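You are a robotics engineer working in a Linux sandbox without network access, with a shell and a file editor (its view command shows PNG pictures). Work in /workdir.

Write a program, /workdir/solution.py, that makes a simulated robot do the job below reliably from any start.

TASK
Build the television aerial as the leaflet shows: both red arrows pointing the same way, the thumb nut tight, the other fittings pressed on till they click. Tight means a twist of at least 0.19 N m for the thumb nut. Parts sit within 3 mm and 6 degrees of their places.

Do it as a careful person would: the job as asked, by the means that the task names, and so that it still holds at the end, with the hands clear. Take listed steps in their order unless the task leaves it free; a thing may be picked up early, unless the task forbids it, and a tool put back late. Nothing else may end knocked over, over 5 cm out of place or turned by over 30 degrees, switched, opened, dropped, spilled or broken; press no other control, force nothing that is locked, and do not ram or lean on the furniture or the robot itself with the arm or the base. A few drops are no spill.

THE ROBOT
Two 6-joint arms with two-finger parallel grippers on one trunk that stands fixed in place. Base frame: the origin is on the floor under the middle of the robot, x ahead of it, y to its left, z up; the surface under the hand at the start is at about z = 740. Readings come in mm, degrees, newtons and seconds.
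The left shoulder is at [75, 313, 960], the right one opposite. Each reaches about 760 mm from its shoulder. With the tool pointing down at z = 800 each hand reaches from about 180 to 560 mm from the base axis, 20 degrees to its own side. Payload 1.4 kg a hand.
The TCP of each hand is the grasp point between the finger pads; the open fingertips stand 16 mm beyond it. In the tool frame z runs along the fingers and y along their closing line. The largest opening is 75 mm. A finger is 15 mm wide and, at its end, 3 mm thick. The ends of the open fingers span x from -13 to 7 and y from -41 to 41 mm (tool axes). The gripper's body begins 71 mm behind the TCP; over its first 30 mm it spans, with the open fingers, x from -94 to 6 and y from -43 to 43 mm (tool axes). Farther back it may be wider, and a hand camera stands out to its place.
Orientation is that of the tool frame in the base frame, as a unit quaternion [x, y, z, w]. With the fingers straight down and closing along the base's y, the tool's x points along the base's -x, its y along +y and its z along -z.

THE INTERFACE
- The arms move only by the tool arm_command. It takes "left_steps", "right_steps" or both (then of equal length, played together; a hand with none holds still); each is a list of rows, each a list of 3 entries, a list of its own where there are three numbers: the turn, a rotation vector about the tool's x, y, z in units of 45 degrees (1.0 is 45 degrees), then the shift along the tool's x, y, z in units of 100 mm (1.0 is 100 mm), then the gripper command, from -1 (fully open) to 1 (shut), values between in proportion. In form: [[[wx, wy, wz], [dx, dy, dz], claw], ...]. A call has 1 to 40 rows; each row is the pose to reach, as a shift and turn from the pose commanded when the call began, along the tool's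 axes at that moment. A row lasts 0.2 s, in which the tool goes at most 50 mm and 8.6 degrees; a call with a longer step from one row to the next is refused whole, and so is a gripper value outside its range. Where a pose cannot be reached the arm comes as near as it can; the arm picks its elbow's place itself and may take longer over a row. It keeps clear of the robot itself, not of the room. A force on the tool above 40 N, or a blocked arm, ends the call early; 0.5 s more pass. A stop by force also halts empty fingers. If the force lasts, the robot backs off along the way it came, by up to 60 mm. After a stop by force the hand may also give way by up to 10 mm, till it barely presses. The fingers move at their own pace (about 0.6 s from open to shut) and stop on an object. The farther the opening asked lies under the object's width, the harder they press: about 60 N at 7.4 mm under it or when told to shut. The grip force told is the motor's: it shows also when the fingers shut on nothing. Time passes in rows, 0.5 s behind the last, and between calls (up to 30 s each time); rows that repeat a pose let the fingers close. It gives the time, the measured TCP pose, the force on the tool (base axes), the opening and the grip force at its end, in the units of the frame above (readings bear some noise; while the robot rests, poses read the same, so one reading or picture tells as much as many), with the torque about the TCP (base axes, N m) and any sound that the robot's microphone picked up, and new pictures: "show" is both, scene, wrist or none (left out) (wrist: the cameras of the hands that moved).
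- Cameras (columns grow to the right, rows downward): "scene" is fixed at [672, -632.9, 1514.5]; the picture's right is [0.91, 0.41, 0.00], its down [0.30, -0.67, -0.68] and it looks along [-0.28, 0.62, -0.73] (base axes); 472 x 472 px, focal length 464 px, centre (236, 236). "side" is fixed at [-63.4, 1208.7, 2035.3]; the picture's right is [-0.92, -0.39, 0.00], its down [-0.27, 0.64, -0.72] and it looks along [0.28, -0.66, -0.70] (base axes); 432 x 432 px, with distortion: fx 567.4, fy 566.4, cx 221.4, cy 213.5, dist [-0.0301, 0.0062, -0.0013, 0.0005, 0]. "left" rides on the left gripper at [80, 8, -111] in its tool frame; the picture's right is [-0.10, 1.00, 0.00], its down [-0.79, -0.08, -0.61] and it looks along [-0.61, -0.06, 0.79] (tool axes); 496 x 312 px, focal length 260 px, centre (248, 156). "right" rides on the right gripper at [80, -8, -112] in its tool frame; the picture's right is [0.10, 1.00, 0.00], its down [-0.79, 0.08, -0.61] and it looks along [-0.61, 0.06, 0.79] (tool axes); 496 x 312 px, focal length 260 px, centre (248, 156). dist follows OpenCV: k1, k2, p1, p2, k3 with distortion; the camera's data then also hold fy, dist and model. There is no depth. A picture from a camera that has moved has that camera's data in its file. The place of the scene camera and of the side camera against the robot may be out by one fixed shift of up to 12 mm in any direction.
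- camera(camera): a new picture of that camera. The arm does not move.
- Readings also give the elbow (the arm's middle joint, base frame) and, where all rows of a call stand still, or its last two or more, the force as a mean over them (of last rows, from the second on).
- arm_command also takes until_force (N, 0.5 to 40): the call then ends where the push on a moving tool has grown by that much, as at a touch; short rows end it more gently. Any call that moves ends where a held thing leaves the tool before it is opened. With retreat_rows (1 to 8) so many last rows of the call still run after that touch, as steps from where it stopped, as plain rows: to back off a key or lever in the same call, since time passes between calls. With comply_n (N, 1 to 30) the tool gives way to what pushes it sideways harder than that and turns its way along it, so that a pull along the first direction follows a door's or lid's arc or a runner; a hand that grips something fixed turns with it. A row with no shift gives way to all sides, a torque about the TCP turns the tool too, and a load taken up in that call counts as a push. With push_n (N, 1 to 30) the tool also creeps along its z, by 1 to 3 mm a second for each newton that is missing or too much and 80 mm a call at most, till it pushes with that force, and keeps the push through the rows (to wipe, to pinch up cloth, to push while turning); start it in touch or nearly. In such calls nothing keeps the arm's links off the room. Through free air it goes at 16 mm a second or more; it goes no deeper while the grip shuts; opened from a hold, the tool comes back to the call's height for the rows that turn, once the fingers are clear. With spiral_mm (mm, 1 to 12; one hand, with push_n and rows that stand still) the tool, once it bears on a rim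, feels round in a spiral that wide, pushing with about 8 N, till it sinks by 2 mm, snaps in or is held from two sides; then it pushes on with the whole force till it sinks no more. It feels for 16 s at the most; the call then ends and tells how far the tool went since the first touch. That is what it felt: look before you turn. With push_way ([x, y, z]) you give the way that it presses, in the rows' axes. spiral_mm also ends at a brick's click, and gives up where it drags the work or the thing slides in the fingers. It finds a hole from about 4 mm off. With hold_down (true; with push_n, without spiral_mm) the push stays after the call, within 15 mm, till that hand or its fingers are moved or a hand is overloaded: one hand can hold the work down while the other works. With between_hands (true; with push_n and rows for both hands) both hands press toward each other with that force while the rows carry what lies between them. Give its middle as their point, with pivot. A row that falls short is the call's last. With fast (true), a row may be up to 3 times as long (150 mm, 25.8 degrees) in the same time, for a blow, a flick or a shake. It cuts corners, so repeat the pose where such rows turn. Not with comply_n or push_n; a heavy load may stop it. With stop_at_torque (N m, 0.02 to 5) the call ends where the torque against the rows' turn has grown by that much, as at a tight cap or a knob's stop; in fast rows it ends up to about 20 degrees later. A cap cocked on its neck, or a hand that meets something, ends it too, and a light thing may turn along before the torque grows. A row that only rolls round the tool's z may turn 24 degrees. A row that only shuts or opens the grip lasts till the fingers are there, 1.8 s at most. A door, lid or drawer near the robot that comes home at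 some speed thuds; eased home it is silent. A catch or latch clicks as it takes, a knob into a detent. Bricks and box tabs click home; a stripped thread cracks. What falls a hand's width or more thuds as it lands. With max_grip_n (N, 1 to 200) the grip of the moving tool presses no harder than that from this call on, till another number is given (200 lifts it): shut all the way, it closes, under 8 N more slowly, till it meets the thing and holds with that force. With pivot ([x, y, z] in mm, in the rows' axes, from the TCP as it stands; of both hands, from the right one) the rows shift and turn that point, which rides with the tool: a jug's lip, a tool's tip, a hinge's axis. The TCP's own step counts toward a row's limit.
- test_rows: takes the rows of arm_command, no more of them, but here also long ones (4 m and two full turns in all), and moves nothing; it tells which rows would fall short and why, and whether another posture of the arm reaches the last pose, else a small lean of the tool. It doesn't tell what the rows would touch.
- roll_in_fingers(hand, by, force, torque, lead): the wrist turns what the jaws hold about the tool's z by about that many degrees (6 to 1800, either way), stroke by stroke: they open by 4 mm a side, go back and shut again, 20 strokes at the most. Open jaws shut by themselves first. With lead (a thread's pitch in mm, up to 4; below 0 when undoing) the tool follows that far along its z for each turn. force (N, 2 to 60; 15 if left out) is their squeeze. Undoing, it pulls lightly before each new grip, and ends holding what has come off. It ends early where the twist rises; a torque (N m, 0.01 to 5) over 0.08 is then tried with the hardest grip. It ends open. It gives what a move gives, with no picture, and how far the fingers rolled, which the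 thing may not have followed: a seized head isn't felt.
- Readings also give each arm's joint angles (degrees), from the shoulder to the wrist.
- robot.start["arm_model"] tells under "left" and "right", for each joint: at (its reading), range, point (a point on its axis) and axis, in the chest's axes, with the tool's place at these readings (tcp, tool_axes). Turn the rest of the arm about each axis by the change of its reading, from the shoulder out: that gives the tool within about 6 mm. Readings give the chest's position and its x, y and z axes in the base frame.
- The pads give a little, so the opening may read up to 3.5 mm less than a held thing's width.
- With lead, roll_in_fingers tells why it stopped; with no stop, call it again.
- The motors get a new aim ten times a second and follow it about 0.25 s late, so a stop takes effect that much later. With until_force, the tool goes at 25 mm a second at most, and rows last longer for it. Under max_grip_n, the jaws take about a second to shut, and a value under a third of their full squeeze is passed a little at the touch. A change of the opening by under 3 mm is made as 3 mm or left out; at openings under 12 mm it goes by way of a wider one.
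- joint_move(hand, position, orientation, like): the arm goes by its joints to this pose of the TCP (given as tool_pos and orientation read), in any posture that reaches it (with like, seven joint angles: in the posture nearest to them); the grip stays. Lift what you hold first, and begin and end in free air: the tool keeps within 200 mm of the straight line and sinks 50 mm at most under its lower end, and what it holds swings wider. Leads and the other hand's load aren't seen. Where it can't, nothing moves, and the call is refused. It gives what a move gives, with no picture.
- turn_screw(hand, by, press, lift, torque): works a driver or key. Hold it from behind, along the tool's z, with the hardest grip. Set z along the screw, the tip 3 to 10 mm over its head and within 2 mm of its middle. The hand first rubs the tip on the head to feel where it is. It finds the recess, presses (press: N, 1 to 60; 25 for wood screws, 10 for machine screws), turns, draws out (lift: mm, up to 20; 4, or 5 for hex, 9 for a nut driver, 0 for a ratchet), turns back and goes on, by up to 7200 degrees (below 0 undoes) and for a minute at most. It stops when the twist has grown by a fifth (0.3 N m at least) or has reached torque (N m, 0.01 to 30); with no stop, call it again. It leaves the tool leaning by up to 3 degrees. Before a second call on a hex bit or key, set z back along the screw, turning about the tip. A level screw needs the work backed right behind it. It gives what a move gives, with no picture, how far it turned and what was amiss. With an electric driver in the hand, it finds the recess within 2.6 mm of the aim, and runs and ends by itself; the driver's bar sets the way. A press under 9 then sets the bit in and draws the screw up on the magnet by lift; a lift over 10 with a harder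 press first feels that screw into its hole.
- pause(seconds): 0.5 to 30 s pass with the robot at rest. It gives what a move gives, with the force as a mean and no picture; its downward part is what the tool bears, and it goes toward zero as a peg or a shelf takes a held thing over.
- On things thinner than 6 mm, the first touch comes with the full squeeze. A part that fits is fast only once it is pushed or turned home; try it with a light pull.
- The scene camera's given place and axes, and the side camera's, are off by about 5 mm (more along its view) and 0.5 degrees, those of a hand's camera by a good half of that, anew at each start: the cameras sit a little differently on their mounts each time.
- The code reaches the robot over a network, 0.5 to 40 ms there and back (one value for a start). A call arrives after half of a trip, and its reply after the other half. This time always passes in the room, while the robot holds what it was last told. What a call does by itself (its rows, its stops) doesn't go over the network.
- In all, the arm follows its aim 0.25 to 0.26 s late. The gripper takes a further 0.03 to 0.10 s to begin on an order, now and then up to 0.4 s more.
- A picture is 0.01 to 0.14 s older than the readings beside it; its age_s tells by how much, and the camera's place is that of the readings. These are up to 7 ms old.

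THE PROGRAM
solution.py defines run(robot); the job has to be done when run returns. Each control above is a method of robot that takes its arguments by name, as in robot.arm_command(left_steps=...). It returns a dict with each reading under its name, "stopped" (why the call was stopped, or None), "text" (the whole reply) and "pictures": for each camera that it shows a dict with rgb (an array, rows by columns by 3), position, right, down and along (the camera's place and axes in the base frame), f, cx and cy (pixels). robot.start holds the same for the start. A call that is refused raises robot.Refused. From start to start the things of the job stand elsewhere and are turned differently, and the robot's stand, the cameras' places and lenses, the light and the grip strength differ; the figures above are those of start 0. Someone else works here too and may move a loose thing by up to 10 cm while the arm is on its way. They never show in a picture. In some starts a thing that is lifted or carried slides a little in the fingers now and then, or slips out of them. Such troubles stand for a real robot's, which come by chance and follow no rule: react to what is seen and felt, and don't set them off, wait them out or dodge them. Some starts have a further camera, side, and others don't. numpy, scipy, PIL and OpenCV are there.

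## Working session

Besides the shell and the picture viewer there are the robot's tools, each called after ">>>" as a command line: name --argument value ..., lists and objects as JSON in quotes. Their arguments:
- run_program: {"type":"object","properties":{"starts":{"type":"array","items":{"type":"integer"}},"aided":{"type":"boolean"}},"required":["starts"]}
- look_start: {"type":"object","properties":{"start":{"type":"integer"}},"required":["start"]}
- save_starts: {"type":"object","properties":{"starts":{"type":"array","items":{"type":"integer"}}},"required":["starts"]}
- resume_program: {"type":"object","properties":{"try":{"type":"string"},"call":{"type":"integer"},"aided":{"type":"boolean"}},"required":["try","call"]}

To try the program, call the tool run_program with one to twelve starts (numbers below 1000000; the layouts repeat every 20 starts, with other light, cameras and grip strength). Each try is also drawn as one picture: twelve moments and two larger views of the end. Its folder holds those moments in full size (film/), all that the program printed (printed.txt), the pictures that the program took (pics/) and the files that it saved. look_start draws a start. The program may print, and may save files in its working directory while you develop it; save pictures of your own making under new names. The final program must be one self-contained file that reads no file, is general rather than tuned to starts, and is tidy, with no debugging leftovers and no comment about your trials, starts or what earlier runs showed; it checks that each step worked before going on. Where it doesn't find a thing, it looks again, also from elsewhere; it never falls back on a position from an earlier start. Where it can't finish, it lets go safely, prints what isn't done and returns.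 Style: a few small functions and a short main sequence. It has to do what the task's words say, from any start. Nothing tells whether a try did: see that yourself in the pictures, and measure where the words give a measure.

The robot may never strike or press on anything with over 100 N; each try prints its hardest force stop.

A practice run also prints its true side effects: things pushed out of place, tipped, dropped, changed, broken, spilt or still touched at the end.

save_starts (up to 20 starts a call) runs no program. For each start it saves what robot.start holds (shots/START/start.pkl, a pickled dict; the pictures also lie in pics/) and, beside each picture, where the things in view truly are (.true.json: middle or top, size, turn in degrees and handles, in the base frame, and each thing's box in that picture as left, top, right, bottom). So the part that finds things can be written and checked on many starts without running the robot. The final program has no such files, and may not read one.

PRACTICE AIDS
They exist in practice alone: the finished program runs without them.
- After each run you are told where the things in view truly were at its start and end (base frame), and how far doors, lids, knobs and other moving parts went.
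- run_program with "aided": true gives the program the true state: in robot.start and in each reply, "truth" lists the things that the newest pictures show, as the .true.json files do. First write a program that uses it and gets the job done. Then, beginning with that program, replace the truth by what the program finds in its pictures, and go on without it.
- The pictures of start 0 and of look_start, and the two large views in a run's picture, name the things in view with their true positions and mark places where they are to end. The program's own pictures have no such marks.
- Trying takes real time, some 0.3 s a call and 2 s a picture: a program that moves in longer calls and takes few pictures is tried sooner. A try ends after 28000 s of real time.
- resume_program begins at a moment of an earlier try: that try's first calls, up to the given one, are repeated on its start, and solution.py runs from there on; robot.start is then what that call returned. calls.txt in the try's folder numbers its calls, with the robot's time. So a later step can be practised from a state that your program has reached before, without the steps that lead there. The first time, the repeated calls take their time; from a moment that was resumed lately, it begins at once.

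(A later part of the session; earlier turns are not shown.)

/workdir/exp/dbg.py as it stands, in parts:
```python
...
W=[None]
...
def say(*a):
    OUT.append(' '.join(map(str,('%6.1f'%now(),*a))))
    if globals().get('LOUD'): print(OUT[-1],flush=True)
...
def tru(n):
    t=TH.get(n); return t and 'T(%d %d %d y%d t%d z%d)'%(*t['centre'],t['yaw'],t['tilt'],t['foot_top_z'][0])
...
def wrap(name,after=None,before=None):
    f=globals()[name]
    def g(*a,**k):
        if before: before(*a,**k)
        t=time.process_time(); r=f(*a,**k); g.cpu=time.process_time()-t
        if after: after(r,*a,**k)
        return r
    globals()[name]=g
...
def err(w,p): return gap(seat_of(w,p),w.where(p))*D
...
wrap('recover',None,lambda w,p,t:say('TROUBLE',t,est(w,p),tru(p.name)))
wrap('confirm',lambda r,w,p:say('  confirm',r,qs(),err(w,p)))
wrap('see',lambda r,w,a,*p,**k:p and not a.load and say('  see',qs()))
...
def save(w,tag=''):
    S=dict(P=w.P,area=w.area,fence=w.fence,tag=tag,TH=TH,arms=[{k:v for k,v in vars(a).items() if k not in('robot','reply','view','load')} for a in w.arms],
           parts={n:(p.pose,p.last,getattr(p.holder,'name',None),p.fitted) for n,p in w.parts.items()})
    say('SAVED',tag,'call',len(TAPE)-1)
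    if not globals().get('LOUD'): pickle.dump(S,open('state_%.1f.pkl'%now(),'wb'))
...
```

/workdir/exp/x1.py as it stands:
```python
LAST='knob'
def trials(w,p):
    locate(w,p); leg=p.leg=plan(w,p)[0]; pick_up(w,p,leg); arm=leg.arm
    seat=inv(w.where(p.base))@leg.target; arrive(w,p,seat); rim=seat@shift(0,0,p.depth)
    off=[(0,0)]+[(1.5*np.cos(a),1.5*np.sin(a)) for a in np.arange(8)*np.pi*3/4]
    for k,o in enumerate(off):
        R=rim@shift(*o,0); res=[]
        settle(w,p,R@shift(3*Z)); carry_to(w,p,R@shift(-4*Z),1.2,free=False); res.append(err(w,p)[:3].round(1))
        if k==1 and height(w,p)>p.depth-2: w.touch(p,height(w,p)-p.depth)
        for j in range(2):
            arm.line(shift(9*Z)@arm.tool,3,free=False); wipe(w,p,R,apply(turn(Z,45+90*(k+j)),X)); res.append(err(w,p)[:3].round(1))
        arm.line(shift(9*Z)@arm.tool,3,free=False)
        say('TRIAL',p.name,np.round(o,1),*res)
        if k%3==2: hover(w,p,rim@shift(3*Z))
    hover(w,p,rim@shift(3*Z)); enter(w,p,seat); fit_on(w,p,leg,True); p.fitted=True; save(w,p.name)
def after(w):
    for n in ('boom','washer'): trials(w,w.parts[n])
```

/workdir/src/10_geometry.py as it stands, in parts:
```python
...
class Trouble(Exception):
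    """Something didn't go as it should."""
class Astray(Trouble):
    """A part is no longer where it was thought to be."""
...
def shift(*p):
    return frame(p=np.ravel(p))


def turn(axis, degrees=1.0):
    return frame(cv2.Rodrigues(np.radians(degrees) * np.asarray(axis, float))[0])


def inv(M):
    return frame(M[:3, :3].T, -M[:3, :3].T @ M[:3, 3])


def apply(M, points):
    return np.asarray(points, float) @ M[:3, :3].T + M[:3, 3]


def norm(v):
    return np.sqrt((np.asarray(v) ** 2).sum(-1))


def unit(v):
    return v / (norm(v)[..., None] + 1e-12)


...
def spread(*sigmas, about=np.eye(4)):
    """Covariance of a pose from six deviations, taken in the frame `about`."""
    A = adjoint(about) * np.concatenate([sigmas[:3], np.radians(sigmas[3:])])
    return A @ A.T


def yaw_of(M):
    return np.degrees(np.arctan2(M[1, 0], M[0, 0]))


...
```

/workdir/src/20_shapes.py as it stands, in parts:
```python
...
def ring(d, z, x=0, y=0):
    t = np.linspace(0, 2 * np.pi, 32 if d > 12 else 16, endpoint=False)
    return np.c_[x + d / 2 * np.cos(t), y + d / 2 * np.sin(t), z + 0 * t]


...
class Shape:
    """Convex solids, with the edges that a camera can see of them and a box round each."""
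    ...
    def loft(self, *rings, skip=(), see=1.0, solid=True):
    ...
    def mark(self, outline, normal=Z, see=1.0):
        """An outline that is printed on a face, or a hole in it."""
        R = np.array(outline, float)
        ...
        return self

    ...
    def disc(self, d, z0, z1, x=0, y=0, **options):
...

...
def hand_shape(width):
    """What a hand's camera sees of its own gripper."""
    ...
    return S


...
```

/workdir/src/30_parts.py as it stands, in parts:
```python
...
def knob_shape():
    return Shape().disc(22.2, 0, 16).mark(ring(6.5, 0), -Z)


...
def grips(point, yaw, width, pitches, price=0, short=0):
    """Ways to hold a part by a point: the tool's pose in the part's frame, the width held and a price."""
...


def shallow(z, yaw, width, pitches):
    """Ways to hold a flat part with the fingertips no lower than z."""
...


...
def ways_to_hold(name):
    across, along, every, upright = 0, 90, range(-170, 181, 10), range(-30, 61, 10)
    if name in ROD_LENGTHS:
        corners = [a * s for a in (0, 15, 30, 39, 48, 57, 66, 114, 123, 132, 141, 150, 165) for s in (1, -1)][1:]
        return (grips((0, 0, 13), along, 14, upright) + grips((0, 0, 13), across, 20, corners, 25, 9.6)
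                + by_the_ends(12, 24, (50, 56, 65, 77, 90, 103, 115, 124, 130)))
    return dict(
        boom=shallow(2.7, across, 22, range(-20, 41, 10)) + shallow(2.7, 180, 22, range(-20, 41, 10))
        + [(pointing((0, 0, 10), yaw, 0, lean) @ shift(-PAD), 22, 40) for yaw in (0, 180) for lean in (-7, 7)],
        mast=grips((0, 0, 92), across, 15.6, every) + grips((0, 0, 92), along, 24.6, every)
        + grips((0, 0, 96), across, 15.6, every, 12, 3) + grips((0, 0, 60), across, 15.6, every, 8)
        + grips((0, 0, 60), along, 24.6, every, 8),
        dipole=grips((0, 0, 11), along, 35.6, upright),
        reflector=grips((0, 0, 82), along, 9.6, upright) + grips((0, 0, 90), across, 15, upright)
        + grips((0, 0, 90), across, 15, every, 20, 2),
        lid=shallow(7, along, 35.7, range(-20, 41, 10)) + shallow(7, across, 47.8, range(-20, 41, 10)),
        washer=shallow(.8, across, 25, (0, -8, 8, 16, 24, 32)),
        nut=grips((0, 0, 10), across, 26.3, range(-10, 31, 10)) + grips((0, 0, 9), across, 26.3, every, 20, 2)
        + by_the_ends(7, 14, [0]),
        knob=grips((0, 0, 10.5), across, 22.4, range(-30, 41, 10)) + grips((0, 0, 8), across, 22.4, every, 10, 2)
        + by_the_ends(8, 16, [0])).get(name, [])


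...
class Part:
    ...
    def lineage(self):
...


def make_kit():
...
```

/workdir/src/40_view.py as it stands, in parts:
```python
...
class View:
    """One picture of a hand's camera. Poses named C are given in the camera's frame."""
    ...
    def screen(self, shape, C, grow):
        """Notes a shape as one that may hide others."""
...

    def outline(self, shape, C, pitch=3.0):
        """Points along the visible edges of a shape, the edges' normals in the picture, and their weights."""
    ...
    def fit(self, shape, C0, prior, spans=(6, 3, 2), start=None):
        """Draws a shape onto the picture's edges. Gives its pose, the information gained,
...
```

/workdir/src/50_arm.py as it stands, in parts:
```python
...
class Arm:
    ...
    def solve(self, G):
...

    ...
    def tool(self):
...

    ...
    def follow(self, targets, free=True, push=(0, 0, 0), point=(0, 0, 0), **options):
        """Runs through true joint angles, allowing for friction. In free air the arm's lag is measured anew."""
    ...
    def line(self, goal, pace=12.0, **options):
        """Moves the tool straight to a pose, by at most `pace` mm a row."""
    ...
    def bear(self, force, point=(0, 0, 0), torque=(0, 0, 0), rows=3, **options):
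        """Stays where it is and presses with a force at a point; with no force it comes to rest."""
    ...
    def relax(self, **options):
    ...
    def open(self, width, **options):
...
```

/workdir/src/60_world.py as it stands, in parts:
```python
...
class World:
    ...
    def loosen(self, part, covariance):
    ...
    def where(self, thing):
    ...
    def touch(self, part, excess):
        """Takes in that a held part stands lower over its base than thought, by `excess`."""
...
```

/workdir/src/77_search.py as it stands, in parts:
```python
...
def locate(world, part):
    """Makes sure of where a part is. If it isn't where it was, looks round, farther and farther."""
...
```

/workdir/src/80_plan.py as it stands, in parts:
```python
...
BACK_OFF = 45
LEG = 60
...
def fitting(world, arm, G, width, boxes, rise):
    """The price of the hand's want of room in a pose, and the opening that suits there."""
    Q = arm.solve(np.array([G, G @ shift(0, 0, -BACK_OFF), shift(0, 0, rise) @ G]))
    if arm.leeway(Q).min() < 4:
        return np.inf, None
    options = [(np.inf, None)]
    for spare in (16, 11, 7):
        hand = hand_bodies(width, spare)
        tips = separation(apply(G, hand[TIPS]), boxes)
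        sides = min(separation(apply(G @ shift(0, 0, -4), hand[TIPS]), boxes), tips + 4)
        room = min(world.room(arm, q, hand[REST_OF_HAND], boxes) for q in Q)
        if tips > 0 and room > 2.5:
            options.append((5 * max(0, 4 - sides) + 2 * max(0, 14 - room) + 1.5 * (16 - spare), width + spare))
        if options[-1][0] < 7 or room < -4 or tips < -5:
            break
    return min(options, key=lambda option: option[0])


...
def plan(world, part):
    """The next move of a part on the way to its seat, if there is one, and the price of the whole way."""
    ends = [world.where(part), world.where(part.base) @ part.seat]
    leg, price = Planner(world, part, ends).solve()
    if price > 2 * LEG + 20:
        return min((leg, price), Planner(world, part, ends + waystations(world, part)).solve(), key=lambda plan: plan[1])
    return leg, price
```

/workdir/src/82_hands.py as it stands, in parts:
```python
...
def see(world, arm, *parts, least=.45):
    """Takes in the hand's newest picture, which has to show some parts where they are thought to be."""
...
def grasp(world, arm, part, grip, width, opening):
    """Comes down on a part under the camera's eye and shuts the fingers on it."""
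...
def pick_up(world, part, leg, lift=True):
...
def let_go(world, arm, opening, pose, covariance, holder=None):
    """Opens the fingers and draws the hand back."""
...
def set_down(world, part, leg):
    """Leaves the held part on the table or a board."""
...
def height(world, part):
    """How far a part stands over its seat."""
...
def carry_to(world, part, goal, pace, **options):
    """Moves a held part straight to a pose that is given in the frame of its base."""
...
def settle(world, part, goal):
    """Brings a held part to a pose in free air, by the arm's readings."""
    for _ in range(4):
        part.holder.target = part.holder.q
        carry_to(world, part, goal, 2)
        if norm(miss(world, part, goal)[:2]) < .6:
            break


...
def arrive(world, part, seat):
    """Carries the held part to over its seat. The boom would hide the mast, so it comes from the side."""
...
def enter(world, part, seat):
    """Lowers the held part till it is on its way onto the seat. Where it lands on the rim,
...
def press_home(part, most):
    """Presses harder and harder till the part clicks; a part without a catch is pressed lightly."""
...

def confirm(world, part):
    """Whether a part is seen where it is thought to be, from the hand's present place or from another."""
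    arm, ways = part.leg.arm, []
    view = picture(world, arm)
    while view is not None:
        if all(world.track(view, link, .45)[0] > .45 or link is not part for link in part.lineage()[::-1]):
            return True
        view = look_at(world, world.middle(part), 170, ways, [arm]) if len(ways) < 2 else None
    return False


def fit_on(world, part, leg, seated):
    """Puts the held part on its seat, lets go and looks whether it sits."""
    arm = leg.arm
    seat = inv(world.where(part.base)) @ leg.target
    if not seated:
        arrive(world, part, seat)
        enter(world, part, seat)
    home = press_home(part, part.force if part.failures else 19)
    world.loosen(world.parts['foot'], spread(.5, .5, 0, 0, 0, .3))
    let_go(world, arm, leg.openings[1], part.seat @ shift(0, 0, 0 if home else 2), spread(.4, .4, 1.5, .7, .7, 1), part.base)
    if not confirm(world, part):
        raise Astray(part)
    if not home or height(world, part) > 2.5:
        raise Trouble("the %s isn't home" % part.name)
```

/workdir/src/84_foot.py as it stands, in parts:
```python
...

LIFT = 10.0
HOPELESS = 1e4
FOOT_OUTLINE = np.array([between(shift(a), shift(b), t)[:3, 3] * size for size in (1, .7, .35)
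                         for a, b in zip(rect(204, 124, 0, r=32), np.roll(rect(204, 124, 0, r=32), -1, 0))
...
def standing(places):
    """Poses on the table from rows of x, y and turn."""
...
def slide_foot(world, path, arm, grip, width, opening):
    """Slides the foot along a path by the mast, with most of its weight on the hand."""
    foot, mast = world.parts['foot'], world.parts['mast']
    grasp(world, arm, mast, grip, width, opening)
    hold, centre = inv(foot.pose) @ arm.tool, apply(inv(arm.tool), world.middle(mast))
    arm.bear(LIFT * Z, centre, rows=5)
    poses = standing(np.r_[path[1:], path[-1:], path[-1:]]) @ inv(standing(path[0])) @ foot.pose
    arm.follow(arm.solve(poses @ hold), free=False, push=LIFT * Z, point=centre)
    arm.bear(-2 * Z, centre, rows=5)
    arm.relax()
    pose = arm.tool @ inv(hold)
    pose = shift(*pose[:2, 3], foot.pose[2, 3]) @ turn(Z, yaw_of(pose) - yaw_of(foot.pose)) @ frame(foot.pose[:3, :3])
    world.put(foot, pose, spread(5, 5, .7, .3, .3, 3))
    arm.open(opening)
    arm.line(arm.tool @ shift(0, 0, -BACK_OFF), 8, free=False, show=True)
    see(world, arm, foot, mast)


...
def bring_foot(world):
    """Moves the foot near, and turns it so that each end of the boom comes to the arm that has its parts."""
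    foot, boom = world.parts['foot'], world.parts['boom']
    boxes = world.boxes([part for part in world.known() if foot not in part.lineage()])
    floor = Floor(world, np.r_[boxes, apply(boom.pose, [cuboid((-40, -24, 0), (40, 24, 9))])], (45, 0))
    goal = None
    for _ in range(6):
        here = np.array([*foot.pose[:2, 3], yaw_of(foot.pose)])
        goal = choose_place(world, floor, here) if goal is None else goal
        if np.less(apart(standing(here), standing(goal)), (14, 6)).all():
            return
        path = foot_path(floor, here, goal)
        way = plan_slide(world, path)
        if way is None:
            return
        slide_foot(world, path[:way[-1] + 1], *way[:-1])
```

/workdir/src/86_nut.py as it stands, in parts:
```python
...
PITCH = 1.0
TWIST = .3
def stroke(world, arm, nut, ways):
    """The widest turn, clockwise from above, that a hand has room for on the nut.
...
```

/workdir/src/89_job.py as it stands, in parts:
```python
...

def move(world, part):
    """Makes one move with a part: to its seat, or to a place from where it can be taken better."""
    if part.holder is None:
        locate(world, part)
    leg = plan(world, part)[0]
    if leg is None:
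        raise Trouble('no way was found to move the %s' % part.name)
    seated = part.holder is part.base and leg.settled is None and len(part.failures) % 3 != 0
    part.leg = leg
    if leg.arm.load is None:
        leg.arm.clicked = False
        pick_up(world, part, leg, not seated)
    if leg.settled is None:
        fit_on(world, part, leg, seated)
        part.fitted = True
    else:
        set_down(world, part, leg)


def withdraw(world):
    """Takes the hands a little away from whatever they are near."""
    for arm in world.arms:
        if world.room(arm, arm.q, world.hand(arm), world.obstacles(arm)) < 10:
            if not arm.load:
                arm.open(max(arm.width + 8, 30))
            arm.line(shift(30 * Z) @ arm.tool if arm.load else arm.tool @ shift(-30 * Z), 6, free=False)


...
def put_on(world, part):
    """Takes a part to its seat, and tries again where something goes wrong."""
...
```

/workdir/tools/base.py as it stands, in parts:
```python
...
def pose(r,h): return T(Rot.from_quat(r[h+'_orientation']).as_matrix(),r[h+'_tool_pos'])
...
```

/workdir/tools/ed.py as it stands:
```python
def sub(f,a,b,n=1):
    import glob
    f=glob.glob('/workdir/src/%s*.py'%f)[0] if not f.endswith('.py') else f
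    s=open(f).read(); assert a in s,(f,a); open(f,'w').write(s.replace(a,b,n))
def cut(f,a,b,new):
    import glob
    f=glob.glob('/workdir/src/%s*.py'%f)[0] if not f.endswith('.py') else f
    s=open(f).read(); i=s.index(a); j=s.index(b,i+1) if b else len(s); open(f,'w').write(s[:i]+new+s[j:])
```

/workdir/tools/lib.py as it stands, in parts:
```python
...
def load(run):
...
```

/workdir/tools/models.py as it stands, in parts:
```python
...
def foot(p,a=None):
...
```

```bash
cd /workdir; ./lg 20 200 150 | grep -v "  see\|  load" | head -60; ./lg 23 300 170 | grep -v "  see\|wiped" | tail -n +8
```

```text
== /workdir/runs/031_start20
 31.6 SAVED survey call 15
 53.0 examine True mast(415 -199 816 y88 t1) T(418 -199 815 y-92 t0 z748) #14
 53.0 plan mast right final 24.6 [40.6, 40.6] [15. 26. 103. 42. 3. 17.] [33. 50. 63. 59. -5. -28.] cpu0.1
 56.9 see #15 foot0.79 mast0.78
 58.3 see #16 foot0.77 mast0.81
 62.0 hold 24.1 [0.1 0.5 -0.4] [-0. 0.31 -0.29 0.02 0. 0. ]
 64.6 load #17 foot0.79 mast0.80 [0.06 -0.96 0.52 -0.79 -0.03 0.23] 24.1
 68.5 load #18 foot0.89 mast0.83 [0. -0.01 0.62 -0.3 0.02 0.31] 24.1 (array([1.2, -1. , 0.8]),)
 70.1 load #19 foot0.90 mast0.79 [0. -0.55 0.82 -0.69 0.03 0.27] 24.1 (array([0.1, -0.6, 1.2]),)
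 71.3 load #20 foot0.89 mast0.83 [-0.01 -0.48 0.95 -0.72 0.03 0.24] 24.1 (array([0.4, -1.4, 1.1]),)
 75.6 above [0.9 -0.27 -0.67 0.07 -0.16 -0.18] [-0.04 -0.22 0.25 -0.15 0.08 -0.23]
 80.3 entered [-0.66 0.92 2.16 0. 0.11 -0.29] [-1.3 -2.2 1.7]
 87.0 ! right None ['heard: snap'] False [-0.7 -1.1 16.4] 24.1
 88.3 pressed True [0.06 -0.31 1.39 -0.85 0.25 0. ]
 91.3 confirm True #21 foot0.91 mast0.86 [0.09 -0.1 -0.18 -0.09 0.22 0.02]
 91.3 SITS mast(467 -45 814 y-29 t1) T(468 -45 815 y-29 t0 z748) [0.09 -0.1 -0.18 -0.09 0.22 0.02]
 91.3 SAVED mast call 40
 91.3 place [466.17 -44.73 -28.85] [460. 115. 66.] cpu79
 125.9 see #22 foot0.88 mast0.83
 127.3 see #23 foot0.91 mast0.84
 149.2 see #24 foot0.91 mast0.85
 149.2 slid right [466.17 -44.73 -28.85] [460. 115. 66.] slant29 foot(467 102 759 y63 t1) T(469 102 759 y64 t0 z740)
 151.1 see #25 foot0.92 mast0.86
 152.6 see #26 foot0.92 mast0.79
 165.5 see #27 foot0.91 mast0.84
 165.5 slid right [467.15 102.33 63.33] [460. 115. 66.] slant29 foot(469 103 759 y64 t1) T(470 103 759 y64 t0 z740)
 167.1 see #28 foot0.92 mast0.83
 168.6 see #29 foot0.93 mast0.81
 180.9 see #30 foot0.93 mast0.85
 180.9 slid right [468.4 102.72 64.01] [460. 115. 66.] slant29 foot(469 103 760 y64 t1) T(470 104 759 y65 t0 z740)
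 182.7 see #31 foot0.93 mast0.85
 184.1 see #32 foot0.92 mast0.80
 196.7 see #33 foot0.92 mast0.85
 196.7 slid right [468.57 103.16 64.22] [460. 115. 66.] slant29 foot(469 104 760 y64 t1) T(470 104 759 y65 t0 z740)
 198.5 see #34 foot0.91 mast0.84
 199.9 see #35 foot0.90 mast0.79
 212.3 see #36 foot0.92 mast0.82
 212.3 slid right [468.51 103.84 64.46] [460. 115. 66.] slant29 foot(469 104 760 y65 t1) T(470 104 759 y65 t0 z740)
 212.3 SAVED foot call 96
 222.3 examine True knob(347 -395 754 y1 t22) T(351 -394 753 y-172 t32 z739) #38
 222.3 plan knob right final 22.4 [38.4, 38.4] [-24. 25. 128. 22. 7. 66.] [37. 50. 80. 28. -20. -38.] cpu0.3
 229.3 see #39 knob0.51
 230.8 see #40 knob0.48
 234.8 hold 22.8 [-0.3 -0.3 0. ] [0. 0.14 0.5 -0.16 -0. 0. ]
 237.5 load #41 knob0.89 [0.06 1.57 1.36 9.46 0.13 -0.04] 22.8
 245.2 load #42 foot0.81 knob0.80 [0.03 2.06 1.37 9.76 0.06 -0.06] 22.8 (array([0.4, -0.2, -0.4]),)
 246.8 load #43 foot0.67 knob0.78 [0.04 2.32 1.45 9.72 0.04 -0.06] 22.8 (array([0.4, -0.3, 0.5]),)
 248.2 above [0.46 0.27 -0.72 0.24 0.1 0.08] [-0.1 -0.04 0. -0.11 -0.21 0.12]
 251.8 entered [-0.18 -0. 1.35 -0.29 0.1 0. ] [-1.5 -0.8 3.1]
 261.1 pressed False [-0.07 0.38 0.45 -0.43 -0.37 -0. ]
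 262.0 ! right None ['heard: snap'] False [0.1 -0.7 0.5] 38.5
 264.1 confirm True #44 foot0.62 knob0.68 [-0.06 -0.13 -0.09 -0.37 0.55 0. ]
 264.1 TROUBLE the knob isn't home knob(455 41 776 y64 t1) T(457 42 776 y1 t0 z768)
 264.1 plan knob right final 22.4 [38.4, 38.4] [42. 42. 101. -2. 5. 6.] [32. 58. 67. 45. -39. -73.] cpu1.1
 268.3 see #45 foot0.73 knob0.74
 269.9 see #46 foot0.66 knob0.72
 273.5 hold 22.4 [-1.1 0.2 -0.4] [-0.02 0.01 -0.36 -0.04 -0.06 0. ]
 281.9 ! right stopped in row 4 (right hand): the arm was blocked; the commanded pose is now the measured one [] False [-1.2 -1.5 4.1] 22.4
 284.6 pressed False [0.19 1.7 -0.49 -0.01 0.72 0. ]
 68.4 load #17 foot0.73 mast0.75 [0.94 0.53 0.52 0.34 -0.8 0.12] 15.1
 73.8 load #18 foot0.75 mast0.78 [0.78 0.61 0.92 0.4 -0.84 0.21] 15.1 (array([0.8, 0.4, 0.7]),)
 75.4 load #19 foot0.81 mast0.76 [0.55 0.47 1.25 0.33 -0.84 0.22] 15.1 (array([0.5, 0. , 1.2]),)
 78.8 above [0.1 0.11 0.66 0.03 0.1 -0.04] [0.08 0.05 0.04 -0.07 0.1 0.04]
 80.8 rim [0.19 0.34 20.13] -> [0.24 0.34 20.03] [1.1 0.6 0.4]
 95.7 entered [1.26 0.52 2.39 0.47 -0.31 -0.22] [0.5 0.8 1.9]
 101.1 ! right None ['heard: snap'] False [1.3 2. 16.3] 15.1
 102.4 pressed True [2.07 1.24 1.13 1.7 -0.3 -0.34]
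 105.3 confirm True #20 foot0.80 mast0.81 [0.1 0. 0.13 0.36 0.08 -0.42]
 105.3 SITS mast(378 -1 815 y125 t1) T(379 -1 815 y125 t0 z748) [0.1 0. 0.13 0.36 0.08 -0.42]
 105.3 SAVED mast call 43
 105.3 place [376.91 -1.1 124.97] [340. 55. 114.] cpu118
 140.0 see #21 foot0.91 mast0.84
 141.4 see #22 foot0.92 mast0.84
 155.5 see #23 foot0.92 mast0.80
 155.5 slid right [376.91 -1.1 124.97] [340. 55. 114.] slant10 foot(341 49 760 y113 t1) T(344 49 759 y113 t0 z740)
 155.5 SAVED foot call 54
 164.8 examine True knob(323 -226 756 y0 t0) T(324 -226 756 y103 t0 z748) #25
 164.8 plan knob right final 22.4 [38.4, 38.4] [13. 32. 118. 30. -0. 13.] [36. 55. 69. 56. -0. 58.] cpu0.1
 168.8 see #26 foot0.66 knob0.69
 170.2 see #27 foot0.61 knob0.63
 173.9 hold 22.7 [-1. 0. 1.2] [1.3 0. 1.17 0. -0.37 0. ]
 176.5 load #28 foot0.64 knob0.84 [-0.58 0.02 0.18 0.17 6.36 -0.03] 22.7
 179.8 load #29 foot0.86 knob0.84 [-0.59 0.02 0.05 0.27 6.58 -0.02] 22.7 (array([0.9, 0.3, -1. ]),)
 181.4 load #30 foot0.91 knob0.72 [-0.61 0.03 0.09 0.21 6.68 -0.03] 22.7 (array([0.9, 0. , -1.4]),)
 185.7 above [0.95 0.61 0.43 0.27 0. 0.15] [0.12 0.05 0. 0.21 0.15 0.26]
 189.4 entered [0.11 -0.29 2.19 0.02 -0.15 0. ] [0.3 1.2 2.8]
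 198.8 pressed False [-0.35 0.14 1.24 0.23 0.22 -0. ]
 201.6 confirm True #31 foot0.91 knob0.69 [0.07 0.03 1.39 1.5 -0.92 0.01]
 201.6 TROUBLE the knob isn't home knob(380 -2 777 y113 t2) T(382 -2 778 y84 t0 z770)
 201.6 plan knob right final 22.4 [38.4, 38.4] [39. 51. 76. 50. 7. 61.] [40. 50. 78. 47. 8. 61.] cpu0.2
 203.0 see #32 foot0.92 knob0.69
 204.4 see #33 foot0.93 knob0.68
 208.1 hold 22.7 [1.2 -0.1 0.4] [-0.03 -0.03 -0.1 -0.07 0.07 -0. ]
 214.9 ! right None ['heard: snap'] False [0.7 -0.1 15.8] 22.7
 216.2 pressed True [1.46 0.74 -0.21 1.83 -1.67 0.03]
 219.1 confirm True #34 foot0.93 knob0.69 [0.1 -0.02 -0.51 1.44 -0.63 0.01]
 219.1 SITS knob(380 -2 775 y113 t2) T(382 -2 776 y82 t0 z768) [0.1 -0.02 -0.51 1.44 -0.63 0.01]
 219.1 SAVED knob call 93
 222.1 examine True boom(212 -3 749 y-93 t0) T(214 -3 749 y-93 t0 z740) #35
 222.1 plan boom right final 22 [38, 38] [64. 42. 103. 35. -0. -24.] [44. 42. 72. 66. -1. 111.] cpu0.0
 228.0 see #36 foot0.70 boom0.69
 229.5 see #37 foot0.64 boom0.73
 233.4 hold 21.4 [1.2 0.2 1.9] [0.15 -0. -0.2 -0. -0.15 0. ]
 235.9 load #38 foot0.65 boom0.79 [0.13 0.11 0.56 0.47 -0.27 -0.01] 21.4
 243.2 load #39 foot0.76 mast0.69 boom0.76 [0.27 0.16 0.82 0.44 -0.28 -0.06] 21.4 (array([1.8, -0.6, -0.5]),)
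 245.2 load #40 foot0.90 boom0.72 [0.31 0.14 0.94 0.36 -0.18 -0.08] 21.4 (array([1.6, -0.2, -0. ]),)
 246.4 load #41 foot0.89 boom0.72 [0.38 0.13 1.04 0.3 -0.24 -0.07] 21.4 (array([1.6, 0.1, 0.5]),)
 250.6 above [-1.31 0.37 -3.13 0.21 0.06 -0.18] [0.14 -0.08 -0.58 0.44 0.02 -0.04]
 251.9 load #42 foot0.92 boom0.73 [0.4 0.11 1.1 0.21 -0.17 -0.09] 21.4 (array([1.4, -0.4, -0.2]),)
 255.4 above [0.12 -0.32 0.21 -0.01 -0.04 -0.06] [0.01 -0.05 0.13 -0.06 0.03 -0.04]
 284.1 TRIAL boom [0 0] [0.4 -0. 11.5] [0.6 0.9 7. ] [-0.1 -0.2 5.3]
 290.1 rim [1.83 0.05 12.34] -> [1.44 -0.05 11.44] [-1.2 0.1 2.4]
 312.2 TRIAL boom [1.5 0. ] [1.8 0. 12.3] [0.8 -0.8 11. ] [-0. 0.1 6.7]
 338.2 TRIAL boom [-1.1 1.1] [-0.3 0.5 8.3] [-0.7 0.2 4.2] [-0.1 0.9 6.1]
 339.1 load #43 foot0.90 boom0.71 [0.21 0.09 0.8 0.19 -0.08 -0.09] 21.4 (array([1. , -0.4, -0.1]),)
 343.1 above [0.18 -0.34 -1.68 -0.07 -0.16 -0.02] [0.04 -0.01 -0.39 0.53 0.12 0.02]
 375.5 TRIAL boom [-0. -1.5] [1. -2.5 11.6] [2.7 -1.7 11.6] [0.6 0.1 7.7]
 402.2 TRIAL boom [1.1 1.1] [1.3 0.3 11.9] [1.2 0.7 8.2] [-0.3 0.3 6.1]
 428.3 TRIAL boom [-1.5 0. ] [-0.4 0.1 9.5] [-0.3 0.3 4.9] [-1. 0.1 5.1]
 429.2 load #44 foot0.90 boom0.71 [0.24 0.08 0.86 0.17 -0.08 -0.08] 21.4 (array([0.9, -0. , -0.6]),)
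 430.4 load #45 foot0.90 boom0.73 [0.26 0.08 0.92 0.16 -0.08 -0.08] 21.4 (array([1.2, 0.4, -0.4]),)
 431.6 above [-0.39 -0.3 0.35 0. -0.22 -0.06] [0.15 0.07 -0.08 0.09 0.21 0.09]
 457.4 TRIAL boom [1.1 -1.1] [2.1 -1.5 11.4] [1.2 -1.8 11.4] [3.5 -1.6 11.6]
 486.3 TRIAL boom [0. 1.5] [0.4 2.1 11.3] [1.9 0.3 11.8] [-0.1 1. 8.5]
 517.0 TRIAL boom [-1.1 -1.1] [-1. 0.2 5.8] [0.1 0. 8. ] [-0.7 -0.3 5.8]
 518.0 load #46 foot0.92 boom0.72 [0.29 0.07 0.98 0.16 -0.04 -0.08] 21.4 (array([1.7, -0.1, 0.4]),)
 519.4 above [-0.23 -0.21 0.39 -0.05 -0.06 0.05] [0.05 0.05 -0. 0.02 0.03 0.1 ]
 520.3 load #47 foot0.89 boom0.71 [0.33 0.08 1.02 0.17 -0.12 -0.08] 21.4 (array([1.2, 0.3, 0.3]),)
 524.5 above [1.07 -0.04 0.31 -0.03 -0.12 0.31] [-0.07 -0.08 0.18 -0.03 0.1 0.24]
 526.5 rim [0.97 -0.12 11.62] -> [0.83 -0.16 11.23] [0.3 0.2 2.5]
 539.9 entered [0.7 0.63 1.42 -0.14 0.06 -0.16] [-0.7 -0.1 -0.4]
 544.0 pressed True [-0.28 0.19 0.45 -0.85 0.51 -0.51]
 547.0 confirm True #48 foot0.78 mast0.56 boom0.81 [-0.13 0.38 0.59 -0.01 0.22 -0.24]
 547.0 SITS boom(342 52 868 y112 t1) T(342 52 868 y112 t0 z858) [-0.13 0.38 0.59 -0.01 0.22 -0.24]
 547.0 SAVED boom call 258
 551.8 examine True washer(219 -280 750 y-1 t0) T(220 -278 750 y90 t0 z748) #49
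 551.8 Traceback (most recent call last):
AttributeError: 'NoneType' object has no attribute 'arm'
```

```bash
cd /workdir; ./lg 20 200 150 | grep -v "  see\|  load" | tail -n +45 | tail -22; ./lg 20 200 150 | grep  "  see" | tail -3;  python tools/show.py 4 250 20:knob:37,38,39,40,41,43 23:knob:25,26,27,28
```

```text
 295.3 see #49 foot0.82 knob0.69
 298.9 hold 22.8 [-0.4 0. 0. ] [-0.59 -0.59 0.4 0.03 -0.03 -0. ]
 309.6 pressed False [-0.7 0.82 -0.81 -0.02 -1.65 -0. ]
 312.6 confirm True #50 foot0.75 knob0.75 [0.24 0.39 -0.14 1.23 -0.66 0.01]
 312.6 TROUBLE the knob isn't home knob(455 42 776 y65 t2) T(457 42 776 y1 t0 z768)
 312.6 plan knob right final 22.4 [38.4, 38.4] [37. 50. 80. 27. -22. -38.] [37. 50. 80. 27. -20. -38.] cpu1.7
 319.9 see #51 foot0.67 knob0.67
 321.4 see #52 foot0.64 knob0.66
 325.0 hold 22.8 [0.4 -1.2 1. ] [-0.78 -0.21 -1.08 0.04 -0.14 0. ]
 327.6 load #53 foot0.58 knob0.73 [-0.5 -0.26 0.22 -1.25 1.4 -0.04] 22.8
 329.0 TROUBLE the right arm was stopped on its way knob(452 33 780 y65 t4) T(450 35 778 y1 t1 z770)
 330.1 plan knob right final 22.4 [None, 38.4] [38. 50. 76. 38. -17. -39.] [37. 50. 80. 27. -20. -38.] cpu0.2
 331.5 TROUBLE the foot isn't where it was knob(445 25 784 y65 t6) T(445 28 784 y0 t3 z775)
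 334.7 Traceback (most recent call last):
 _sl(w,a,*o)
<run_path>.Astray: the foot isn't where it was

During handling of the above exception, another exception occurred:

 pose[:3, 2] * bool(lying), 25)
<run_path>.Trouble: the right arm was stopped on its way
```

View /workdir/v/a.png

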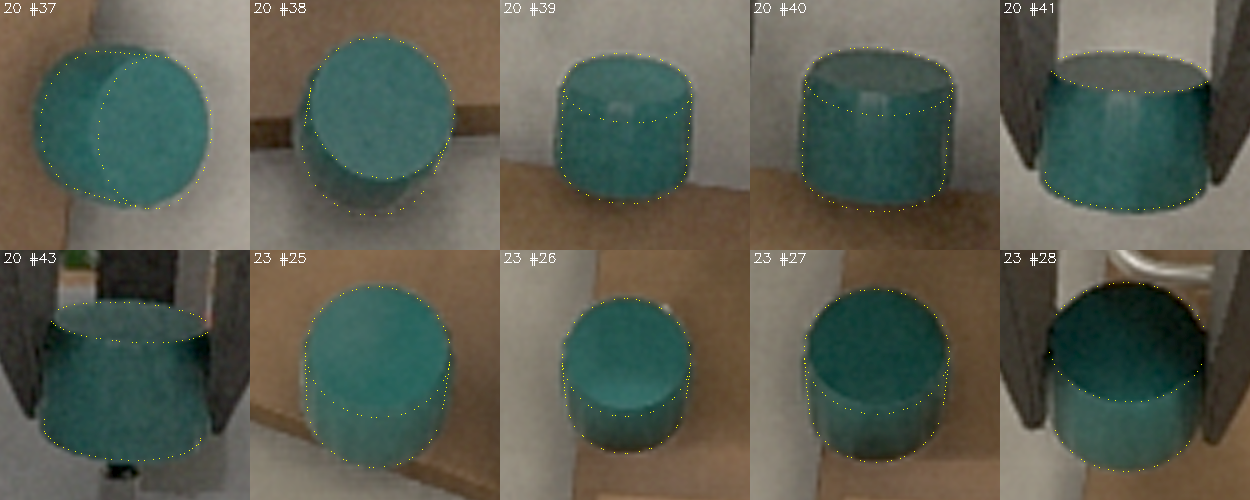

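```bash
cd /workdir; cat > tools/shape.py <<'E'
exec(open('/workdir/tools/lib.py').read())
from scipy.optimize import minimize
def observations(name,runs,flat=True):
    out=[]
    for run in runs:
        for i,r in enumerate(pickle.load(open(f'/workdir/runs/{run}/log.pkl','rb'))):
            P=(r.get('after') or {}).get(name); t=r['truth'].get(name)
            if P is None or not t or t['tilt']>1: continue
            cam=r['cam2']
            if not 100<norm(cam[:3,3]-P[:3,3])<230: continue
            r=dict(r); r['rgb']=cv2.imdecode(r['rgb'],1); v=View(r); v.screen(hand_shape(r['width']),inv(r['mount']),1.2)
            for m,M in r['after'].items():
                if m!=name: v.screen(KIT[m].shape,inv(cam)@M,.5 if KIT[m].seat is not None else -1.5)
            mid=apply(P,KIT[name].middle); P=shift(mid)@turn(Z,yaw_of(P))@shift(-KIT[name].middle)
            if len(v.outline(KIT[name].shape,inv(cam)@P)[0])>25: out.append((v,inv(cam)@P,run,i))
    return out
KIT=make_kit()
def score(shape,obs):
    prior=np.linalg.inv(spread(1.5,1.5,1,.7,.7,1)); return np.array([v.fit(shape,C,prior,(4,2.5,2))[2] for v,C,*_ in obs])
E
cat > /tmp/k.py <<'E'
exec(open('/workdir/tools/shape.py').read())
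obs=observations('knob',['030_start21','030_start23','031_start20','031_start23']); print(len(obs))
f=lambda t:-score(Shape().loft(ring(t[0],0),ring(t[1],t[2])),obs).mean()
print(f([22.2,22.2,16]))
r=minimize(f,[23,21.5,16],method='Nelder-Mead',options=dict(initial_simplex=np.array([[23,21.5,16],[24,21.5,16],[23,22.3,16],[23,21.5,15]]),xatol=.05,fatol=.001)); print(r.x,r.fun)
f=lambda t:-score(Shape().loft(ring(t[0],0),ring(t[0],t[3]),ring(t[1],t[2]),skip=(1,)),obs).mean()
x=np.array([23,21,16,13]); r=minimize(f,x,method='Nelder-Mead',options=dict(initial_simplex=np.r_[[x],x+np.diag([.6,.6,.6,-3])],xatol=.05,fatol=.001)); print(r.x,r.fun)
E
python /tmp/k.py
```

```text
21
-0.6809511143026366
[24.06 21.23 15.81] -0.8110721640446782
[23.61 21.1  16.02 11.34] -0.8580309577191938
```

```bash
cd /workdir; python - <<'E'
exec(open('/workdir/tools/ed.py').read())
sub('20',"Shape().disc(22.2, 0, 16).mark(ring(6.5, 0), -Z)","Shape().loft(ring(23.5, 0), ring(23.5, 11.3), ring(21.1, 16), skip=(1,)).mark(ring(6.5, 0), -Z)")
sub('30',"knob=grips((0, 0, 10.5), across, 22.4, range(-30, 41, 10)) + grips((0, 0, 8), across, 22.4, every","knob=shallow(2.3, across, 23.2, range(-30, 41, 10)) + grips((0, 0, 8), across, 23.2, every")
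sub('80',"        if tips > 0 and room > 2.5:","        if tips > -1.5 and sides > .5 and room > 2.5:")
sub('84',"    poses = standing(np.r_[path[1:], path[-1:], path[-1:]]) @ inv(standing(path[0])) @ foot.pose\n","    ahead = path + unit(np.gradient(path, axis=0)) * TRAIL\n    poses = standing(np.r_[ahead, ahead[-1:], ahead[-1:]]) @ inv(standing(path[0])) @ foot.pose\n")
sub('84',"LIFT = 10.0\n","LIFT = 10.0\nTRAIL = (9, 9, 2.5)\n")
sub('84',"(14, 6)).all()","(18, 7)).all()")
sub('84',"for _ in range(6):\n        here","for _ in range(4):\n        here")
cut('82','def confirm(','def confirm(' if 0 else '    """Whether a part is seen','''def holds_fast(part):
    """Whether a held part stays where it is under a light pull."""
    arm, level = part.holder, part.holder.tool[2, 3]
    arm.bear(4.5 * Z, part.pose[:3, 3])
    fast = arm.tool[2, 3] < level + 3
    arm.relax()
    return fast


def confirm(world, part):
''')
cut('82','def fit_on(',None,'''def fit_on(world, part, leg, seated):
    """Puts the held part on its seat, lets go and looks whether it sits."""
    arm = leg.arm
    seat = inv(world.where(part.base)) @ leg.target
    home = seated and (press_home(part, part.force) or holds_fast(part))
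    if not home:
        arrive(world, part, seat)
        enter(world, part, seat)
        home = press_home(part, part.force if seated else 19)
    world.loosen(world.parts['foot'], spread(.5, .5, 0, 0, 0, .3))
    let_go(world, arm, leg.openings[1], part.seat @ shift(0, 0, 0 if home else 2), spread(.4, .4, 1.5, .7, .7, 1), part.base)
    home = home or arm.clicked
    if not confirm(world, part):
        raise Astray(part)
    if not home or height(world, part) > 2.5:
        raise Trouble("the %s isn't home" % part.name)
''')
open('/workdir/src/86_nut.py','a').write('''

def twist(world, arm, grip, yaws, level, **options):
    """Turns the hand round the mast's screw, with the nut's grip at a height. False if it was stopped."""
    nut = world.parts['nut']
    axis = world.where(nut.base) @ nut.seat @ shift(level * Z)
    return arm.follow(arm.solve(np.array([axis @ turn(Z, yaw) @ grip for yaw in yaws])), **options)


def start_nut(world, nut, leg):
    """Sets the held nut on the screw and gives it a first turn."""
    arm = leg.arm
    yaws = stroke(world, arm, nut, [(leg.grip, leg.width, 0)])[2]
    seat = nut.seat @ turn(Z, yaws[0])
    arrive(world, nut, seat)
    carry_to(world, nut, seat @ shift(0, 0, nut.depth - 5), 1.2, free=False)
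    world.touch(nut, height(world, nut) - nut.depth + .7)
    twist(world, arm, inv(nut.pose), [*yaws, yaws[-1]], nut.depth - 6, free=False, stop_at_torque=.15)
    arm.relax()
    holds_fast(nut)
    let_go(world, arm, leg.openings[1], nut.seat @ shift(0, 0, nut.depth - 1.2), spread(.4, .4, 1, .7, .7, 1), nut.base)
    if not confirm(world, nut):
        raise Astray(nut)


def tighten(world, nut):
    """Runs the nut down stroke by stroke, and draws it tight in small steps."""
    (_, (grip, width), yaws), arm = max(((stroke(world, arm, nut, nut.ways[:6]), arm) for arm in world.arms), key=lambda s: s[0][0])
    grasp(world, arm, nut, turn(Z, yaws[0] - yaw_of(nut.pose)) @ grip, width, width + 12)
    snug = False
    for _ in range(int(3 * nut.depth / PITCH * 360 / np.ptp(yaws))):
        level, before = height(world, nut), arm.q
        if snug:
            for yaw in np.arange(yaws[0], yaws[-1], -4):
                twist(world, arm, grip, [yaw, yaw], level - 1, free=False)
                if arm.torque[2] > TWIST:
                    break
            snug = arm.torque[2] > TWIST
            if snug:
                arm.relax()
                arm.open(width + 12)
                arm.line(arm.tool @ shift(0, 0, -BACK_OFF), 8, free=False, show=True)
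                return
        else:
            snug = not twist(world, arm, grip, [*yaws, yaws[-1]], level - 2, free=False, stop_at_torque=.12)
        arm.relax()
        now = yaw_of(inv(world.where(nut.base)) @ arm.tool @ inv(grip))
        done = (yaws[0] - now + 20) % 360 - 20
        nut.pose = nut.seat @ shift(0, 0, max(0, level - done / 360 * PITCH))
        world.loosen(nut, spread(.1, .1, .3, 0, 0, 0))
        arm.open(width + 12)
        twist(world, arm, grip, [*np.arange(yaws[0] - done, yaws[0], 8), yaws[0], yaws[0]], height(world, nut), show=True)
        see(world, arm, *nut.lineage()[::-1])
        arm.line(world.where(nut.base) @ nut.seat @ shift(0, 0, height(world, nut)) @ turn(Z, yaws[0]) @ grip, 3)
        arm.open(0)
    raise Trouble("the nut doesn't get tight")
''')
cut('89','def move(','def withdraw(','''def move(world, part):
    """Makes one move with a part: to its seat, or to a place from where it can be taken better."""
    seated = part.holder is part.base
    if seated and part.name == 'nut':
        tighten(world, part)
        part.fitted = True
        return
    if part.holder is None:
        locate(world, part)
    leg = part.leg = plan(world, part)[0] or part.leg
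    if leg is None:
        raise Trouble('no way was found to move the %s' % part.name)
    if leg.arm.load is None:
        leg.arm.clicked = False
        pick_up(world, part, leg, not seated)
    if leg.settled is not None:
        set_down(world, part, leg)
    elif part.name == 'nut':
        start_nut(world, part, leg)
    else:
        fit_on(world, part, leg, seated)
        part.fitted = True


''')
sub('89',"""    leg = part.leg = plan(world, part)[0] or part.leg
    if leg is None:
        raise Trouble('no way was found to move the %s' % part.name)
""","""    leg = plan(world, part)[0]
    if leg is None:
        raise Trouble('no way was found to move the %s' % part.name)
    part.leg = leg
""")
sub('80',"    if price > 2 * LEG + 20:","    if price > 2 * LEG + 20 and part.holder is not part.base:")
sub('/workdir/exp/dbg.py',"wrap('confirm',","""wrap('holds_fast',lambda r,p:say('  fast',r,err(W[0],p),tru(p.name)))
wrap('twist',lambda r,w,a,g,y,l,**o:o.get('free',1) or say('  twist',r,y[0],y[-1],round(l,1),a.torque,a.force,tru('nut')))
wrap('confirm',""")
E
./mk dbg r1; sed -i "s/^LAST='knob'/LAST='boom'/; s/for n in ('boom','washer')/for n in ('washer',)/" exp/x1.py; cat >> exp/x1.py <<'E'
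    put_on(w,w.parts['nut']); save(w,'nut')
E
./mk dbg r1 x1
```

```text
Traceback (most recent call last):
  File "<stdin>", line 2, in <module>
  File "<string>", line 4, in sub
AssertionError: ('/workdir/src/20_shapes.py', 'Shape().disc(22.2, 0, 16).mark(ring(6.5, 0), -Z)')
```

>>> resume_program --try "031_start23" --call 258 --aided true

```text
start 23: the program ran to its end; ended at 552 s after 1 calls; force stops 0; side effects: none; picture: runs/032_start23/film.png
truly, at the start (base frame, mm): aerial foot middle [379.0, -1.0, 759.0], turned 125.0 degrees; aerial boom middle [214.0, -3.0, 749.0], turned -93.0 degrees; thick washer middle [220.0, -278.0, 750.0], turned 90.0 degrees; aerial mast middle [280.0, -248.0, 815.0], turned -90.0 degrees; gain knob middle [324.0, -226.0, 756.0], turned 103.0 degrees; thumb nut middle [220.0, -338.0, 755.0], turned 90.0 degrees; reflector grid middle [455.0, -328.0, 797.0], turned 0.0 degrees; loop dipole middle [375.0, -328.0, 760.0], turned 0.0 degrees; dipole lid middle [314.0, -319.0, 754.0], turned 106.0 degrees; director rod middle [297.0, 343.0, 760.0], turned -6.0 degrees; director rod middle [422.0, 330.0, 760.0], turned -6.0 degrees; director rod middle [257.0, 300.0, 755.0], turned 170.0 degrees; director rod middle [380.0, 334.0, 760.0], turned -6.0 degrees; director rod middle [213.0, 352.0, 760.0], turned -6.0 degrees; director rod middle [338.0, 338.0, 760.0], turned -6.0 degrees; director rod middle [464.0, 325.0, 760.0], turned -6.0 degrees
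truly, at the end (base frame, mm): aerial foot middle [344.0, 49.0, 759.0], turned 113.0 degrees; aerial boom middle [342.0, 52.0, 868.0], turned 112.0 degrees; thick washer middle [220.0, -278.0, 750.0], turned 90.0 degrees; aerial mast middle [344.0, 49.0, 815.0], turned 113.0 degrees; gain knob middle [382.0, -2.0, 776.0], turned 82.0 degrees; thumb nut middle [220.0, -338.0, 755.0], turned 90.0 degrees; reflector grid middle [455.0, -328.0, 797.0], turned 0.0 degrees; loop dipole middle [375.0, -328.0, 760.0], turned 0.0 degrees; dipole lid middle [314.0, -319.0, 754.0], turned 106.0 degrees; director rod middle [297.0, 343.0, 760.0], turned -6.0 degrees; director rod middle [422.0, 330.0, 760.0], turned -6.0 degrees; director rod middle [257.0, 300.0, 755.0], turned 170.0 degrees; director rod middle [380.0, 334.0, 760.0], turned -6.0 degrees; director rod middle [213.0, 352.0, 760.0], turned -6.0 degrees; director rod middle [338.0, 338.0, 760.0], turned -6.0 degrees; director rod middle [464.0, 325.0, 760.0], turned -6.0 degrees
AttributeError("'NoneType' object has no attribute 'arm'")
```

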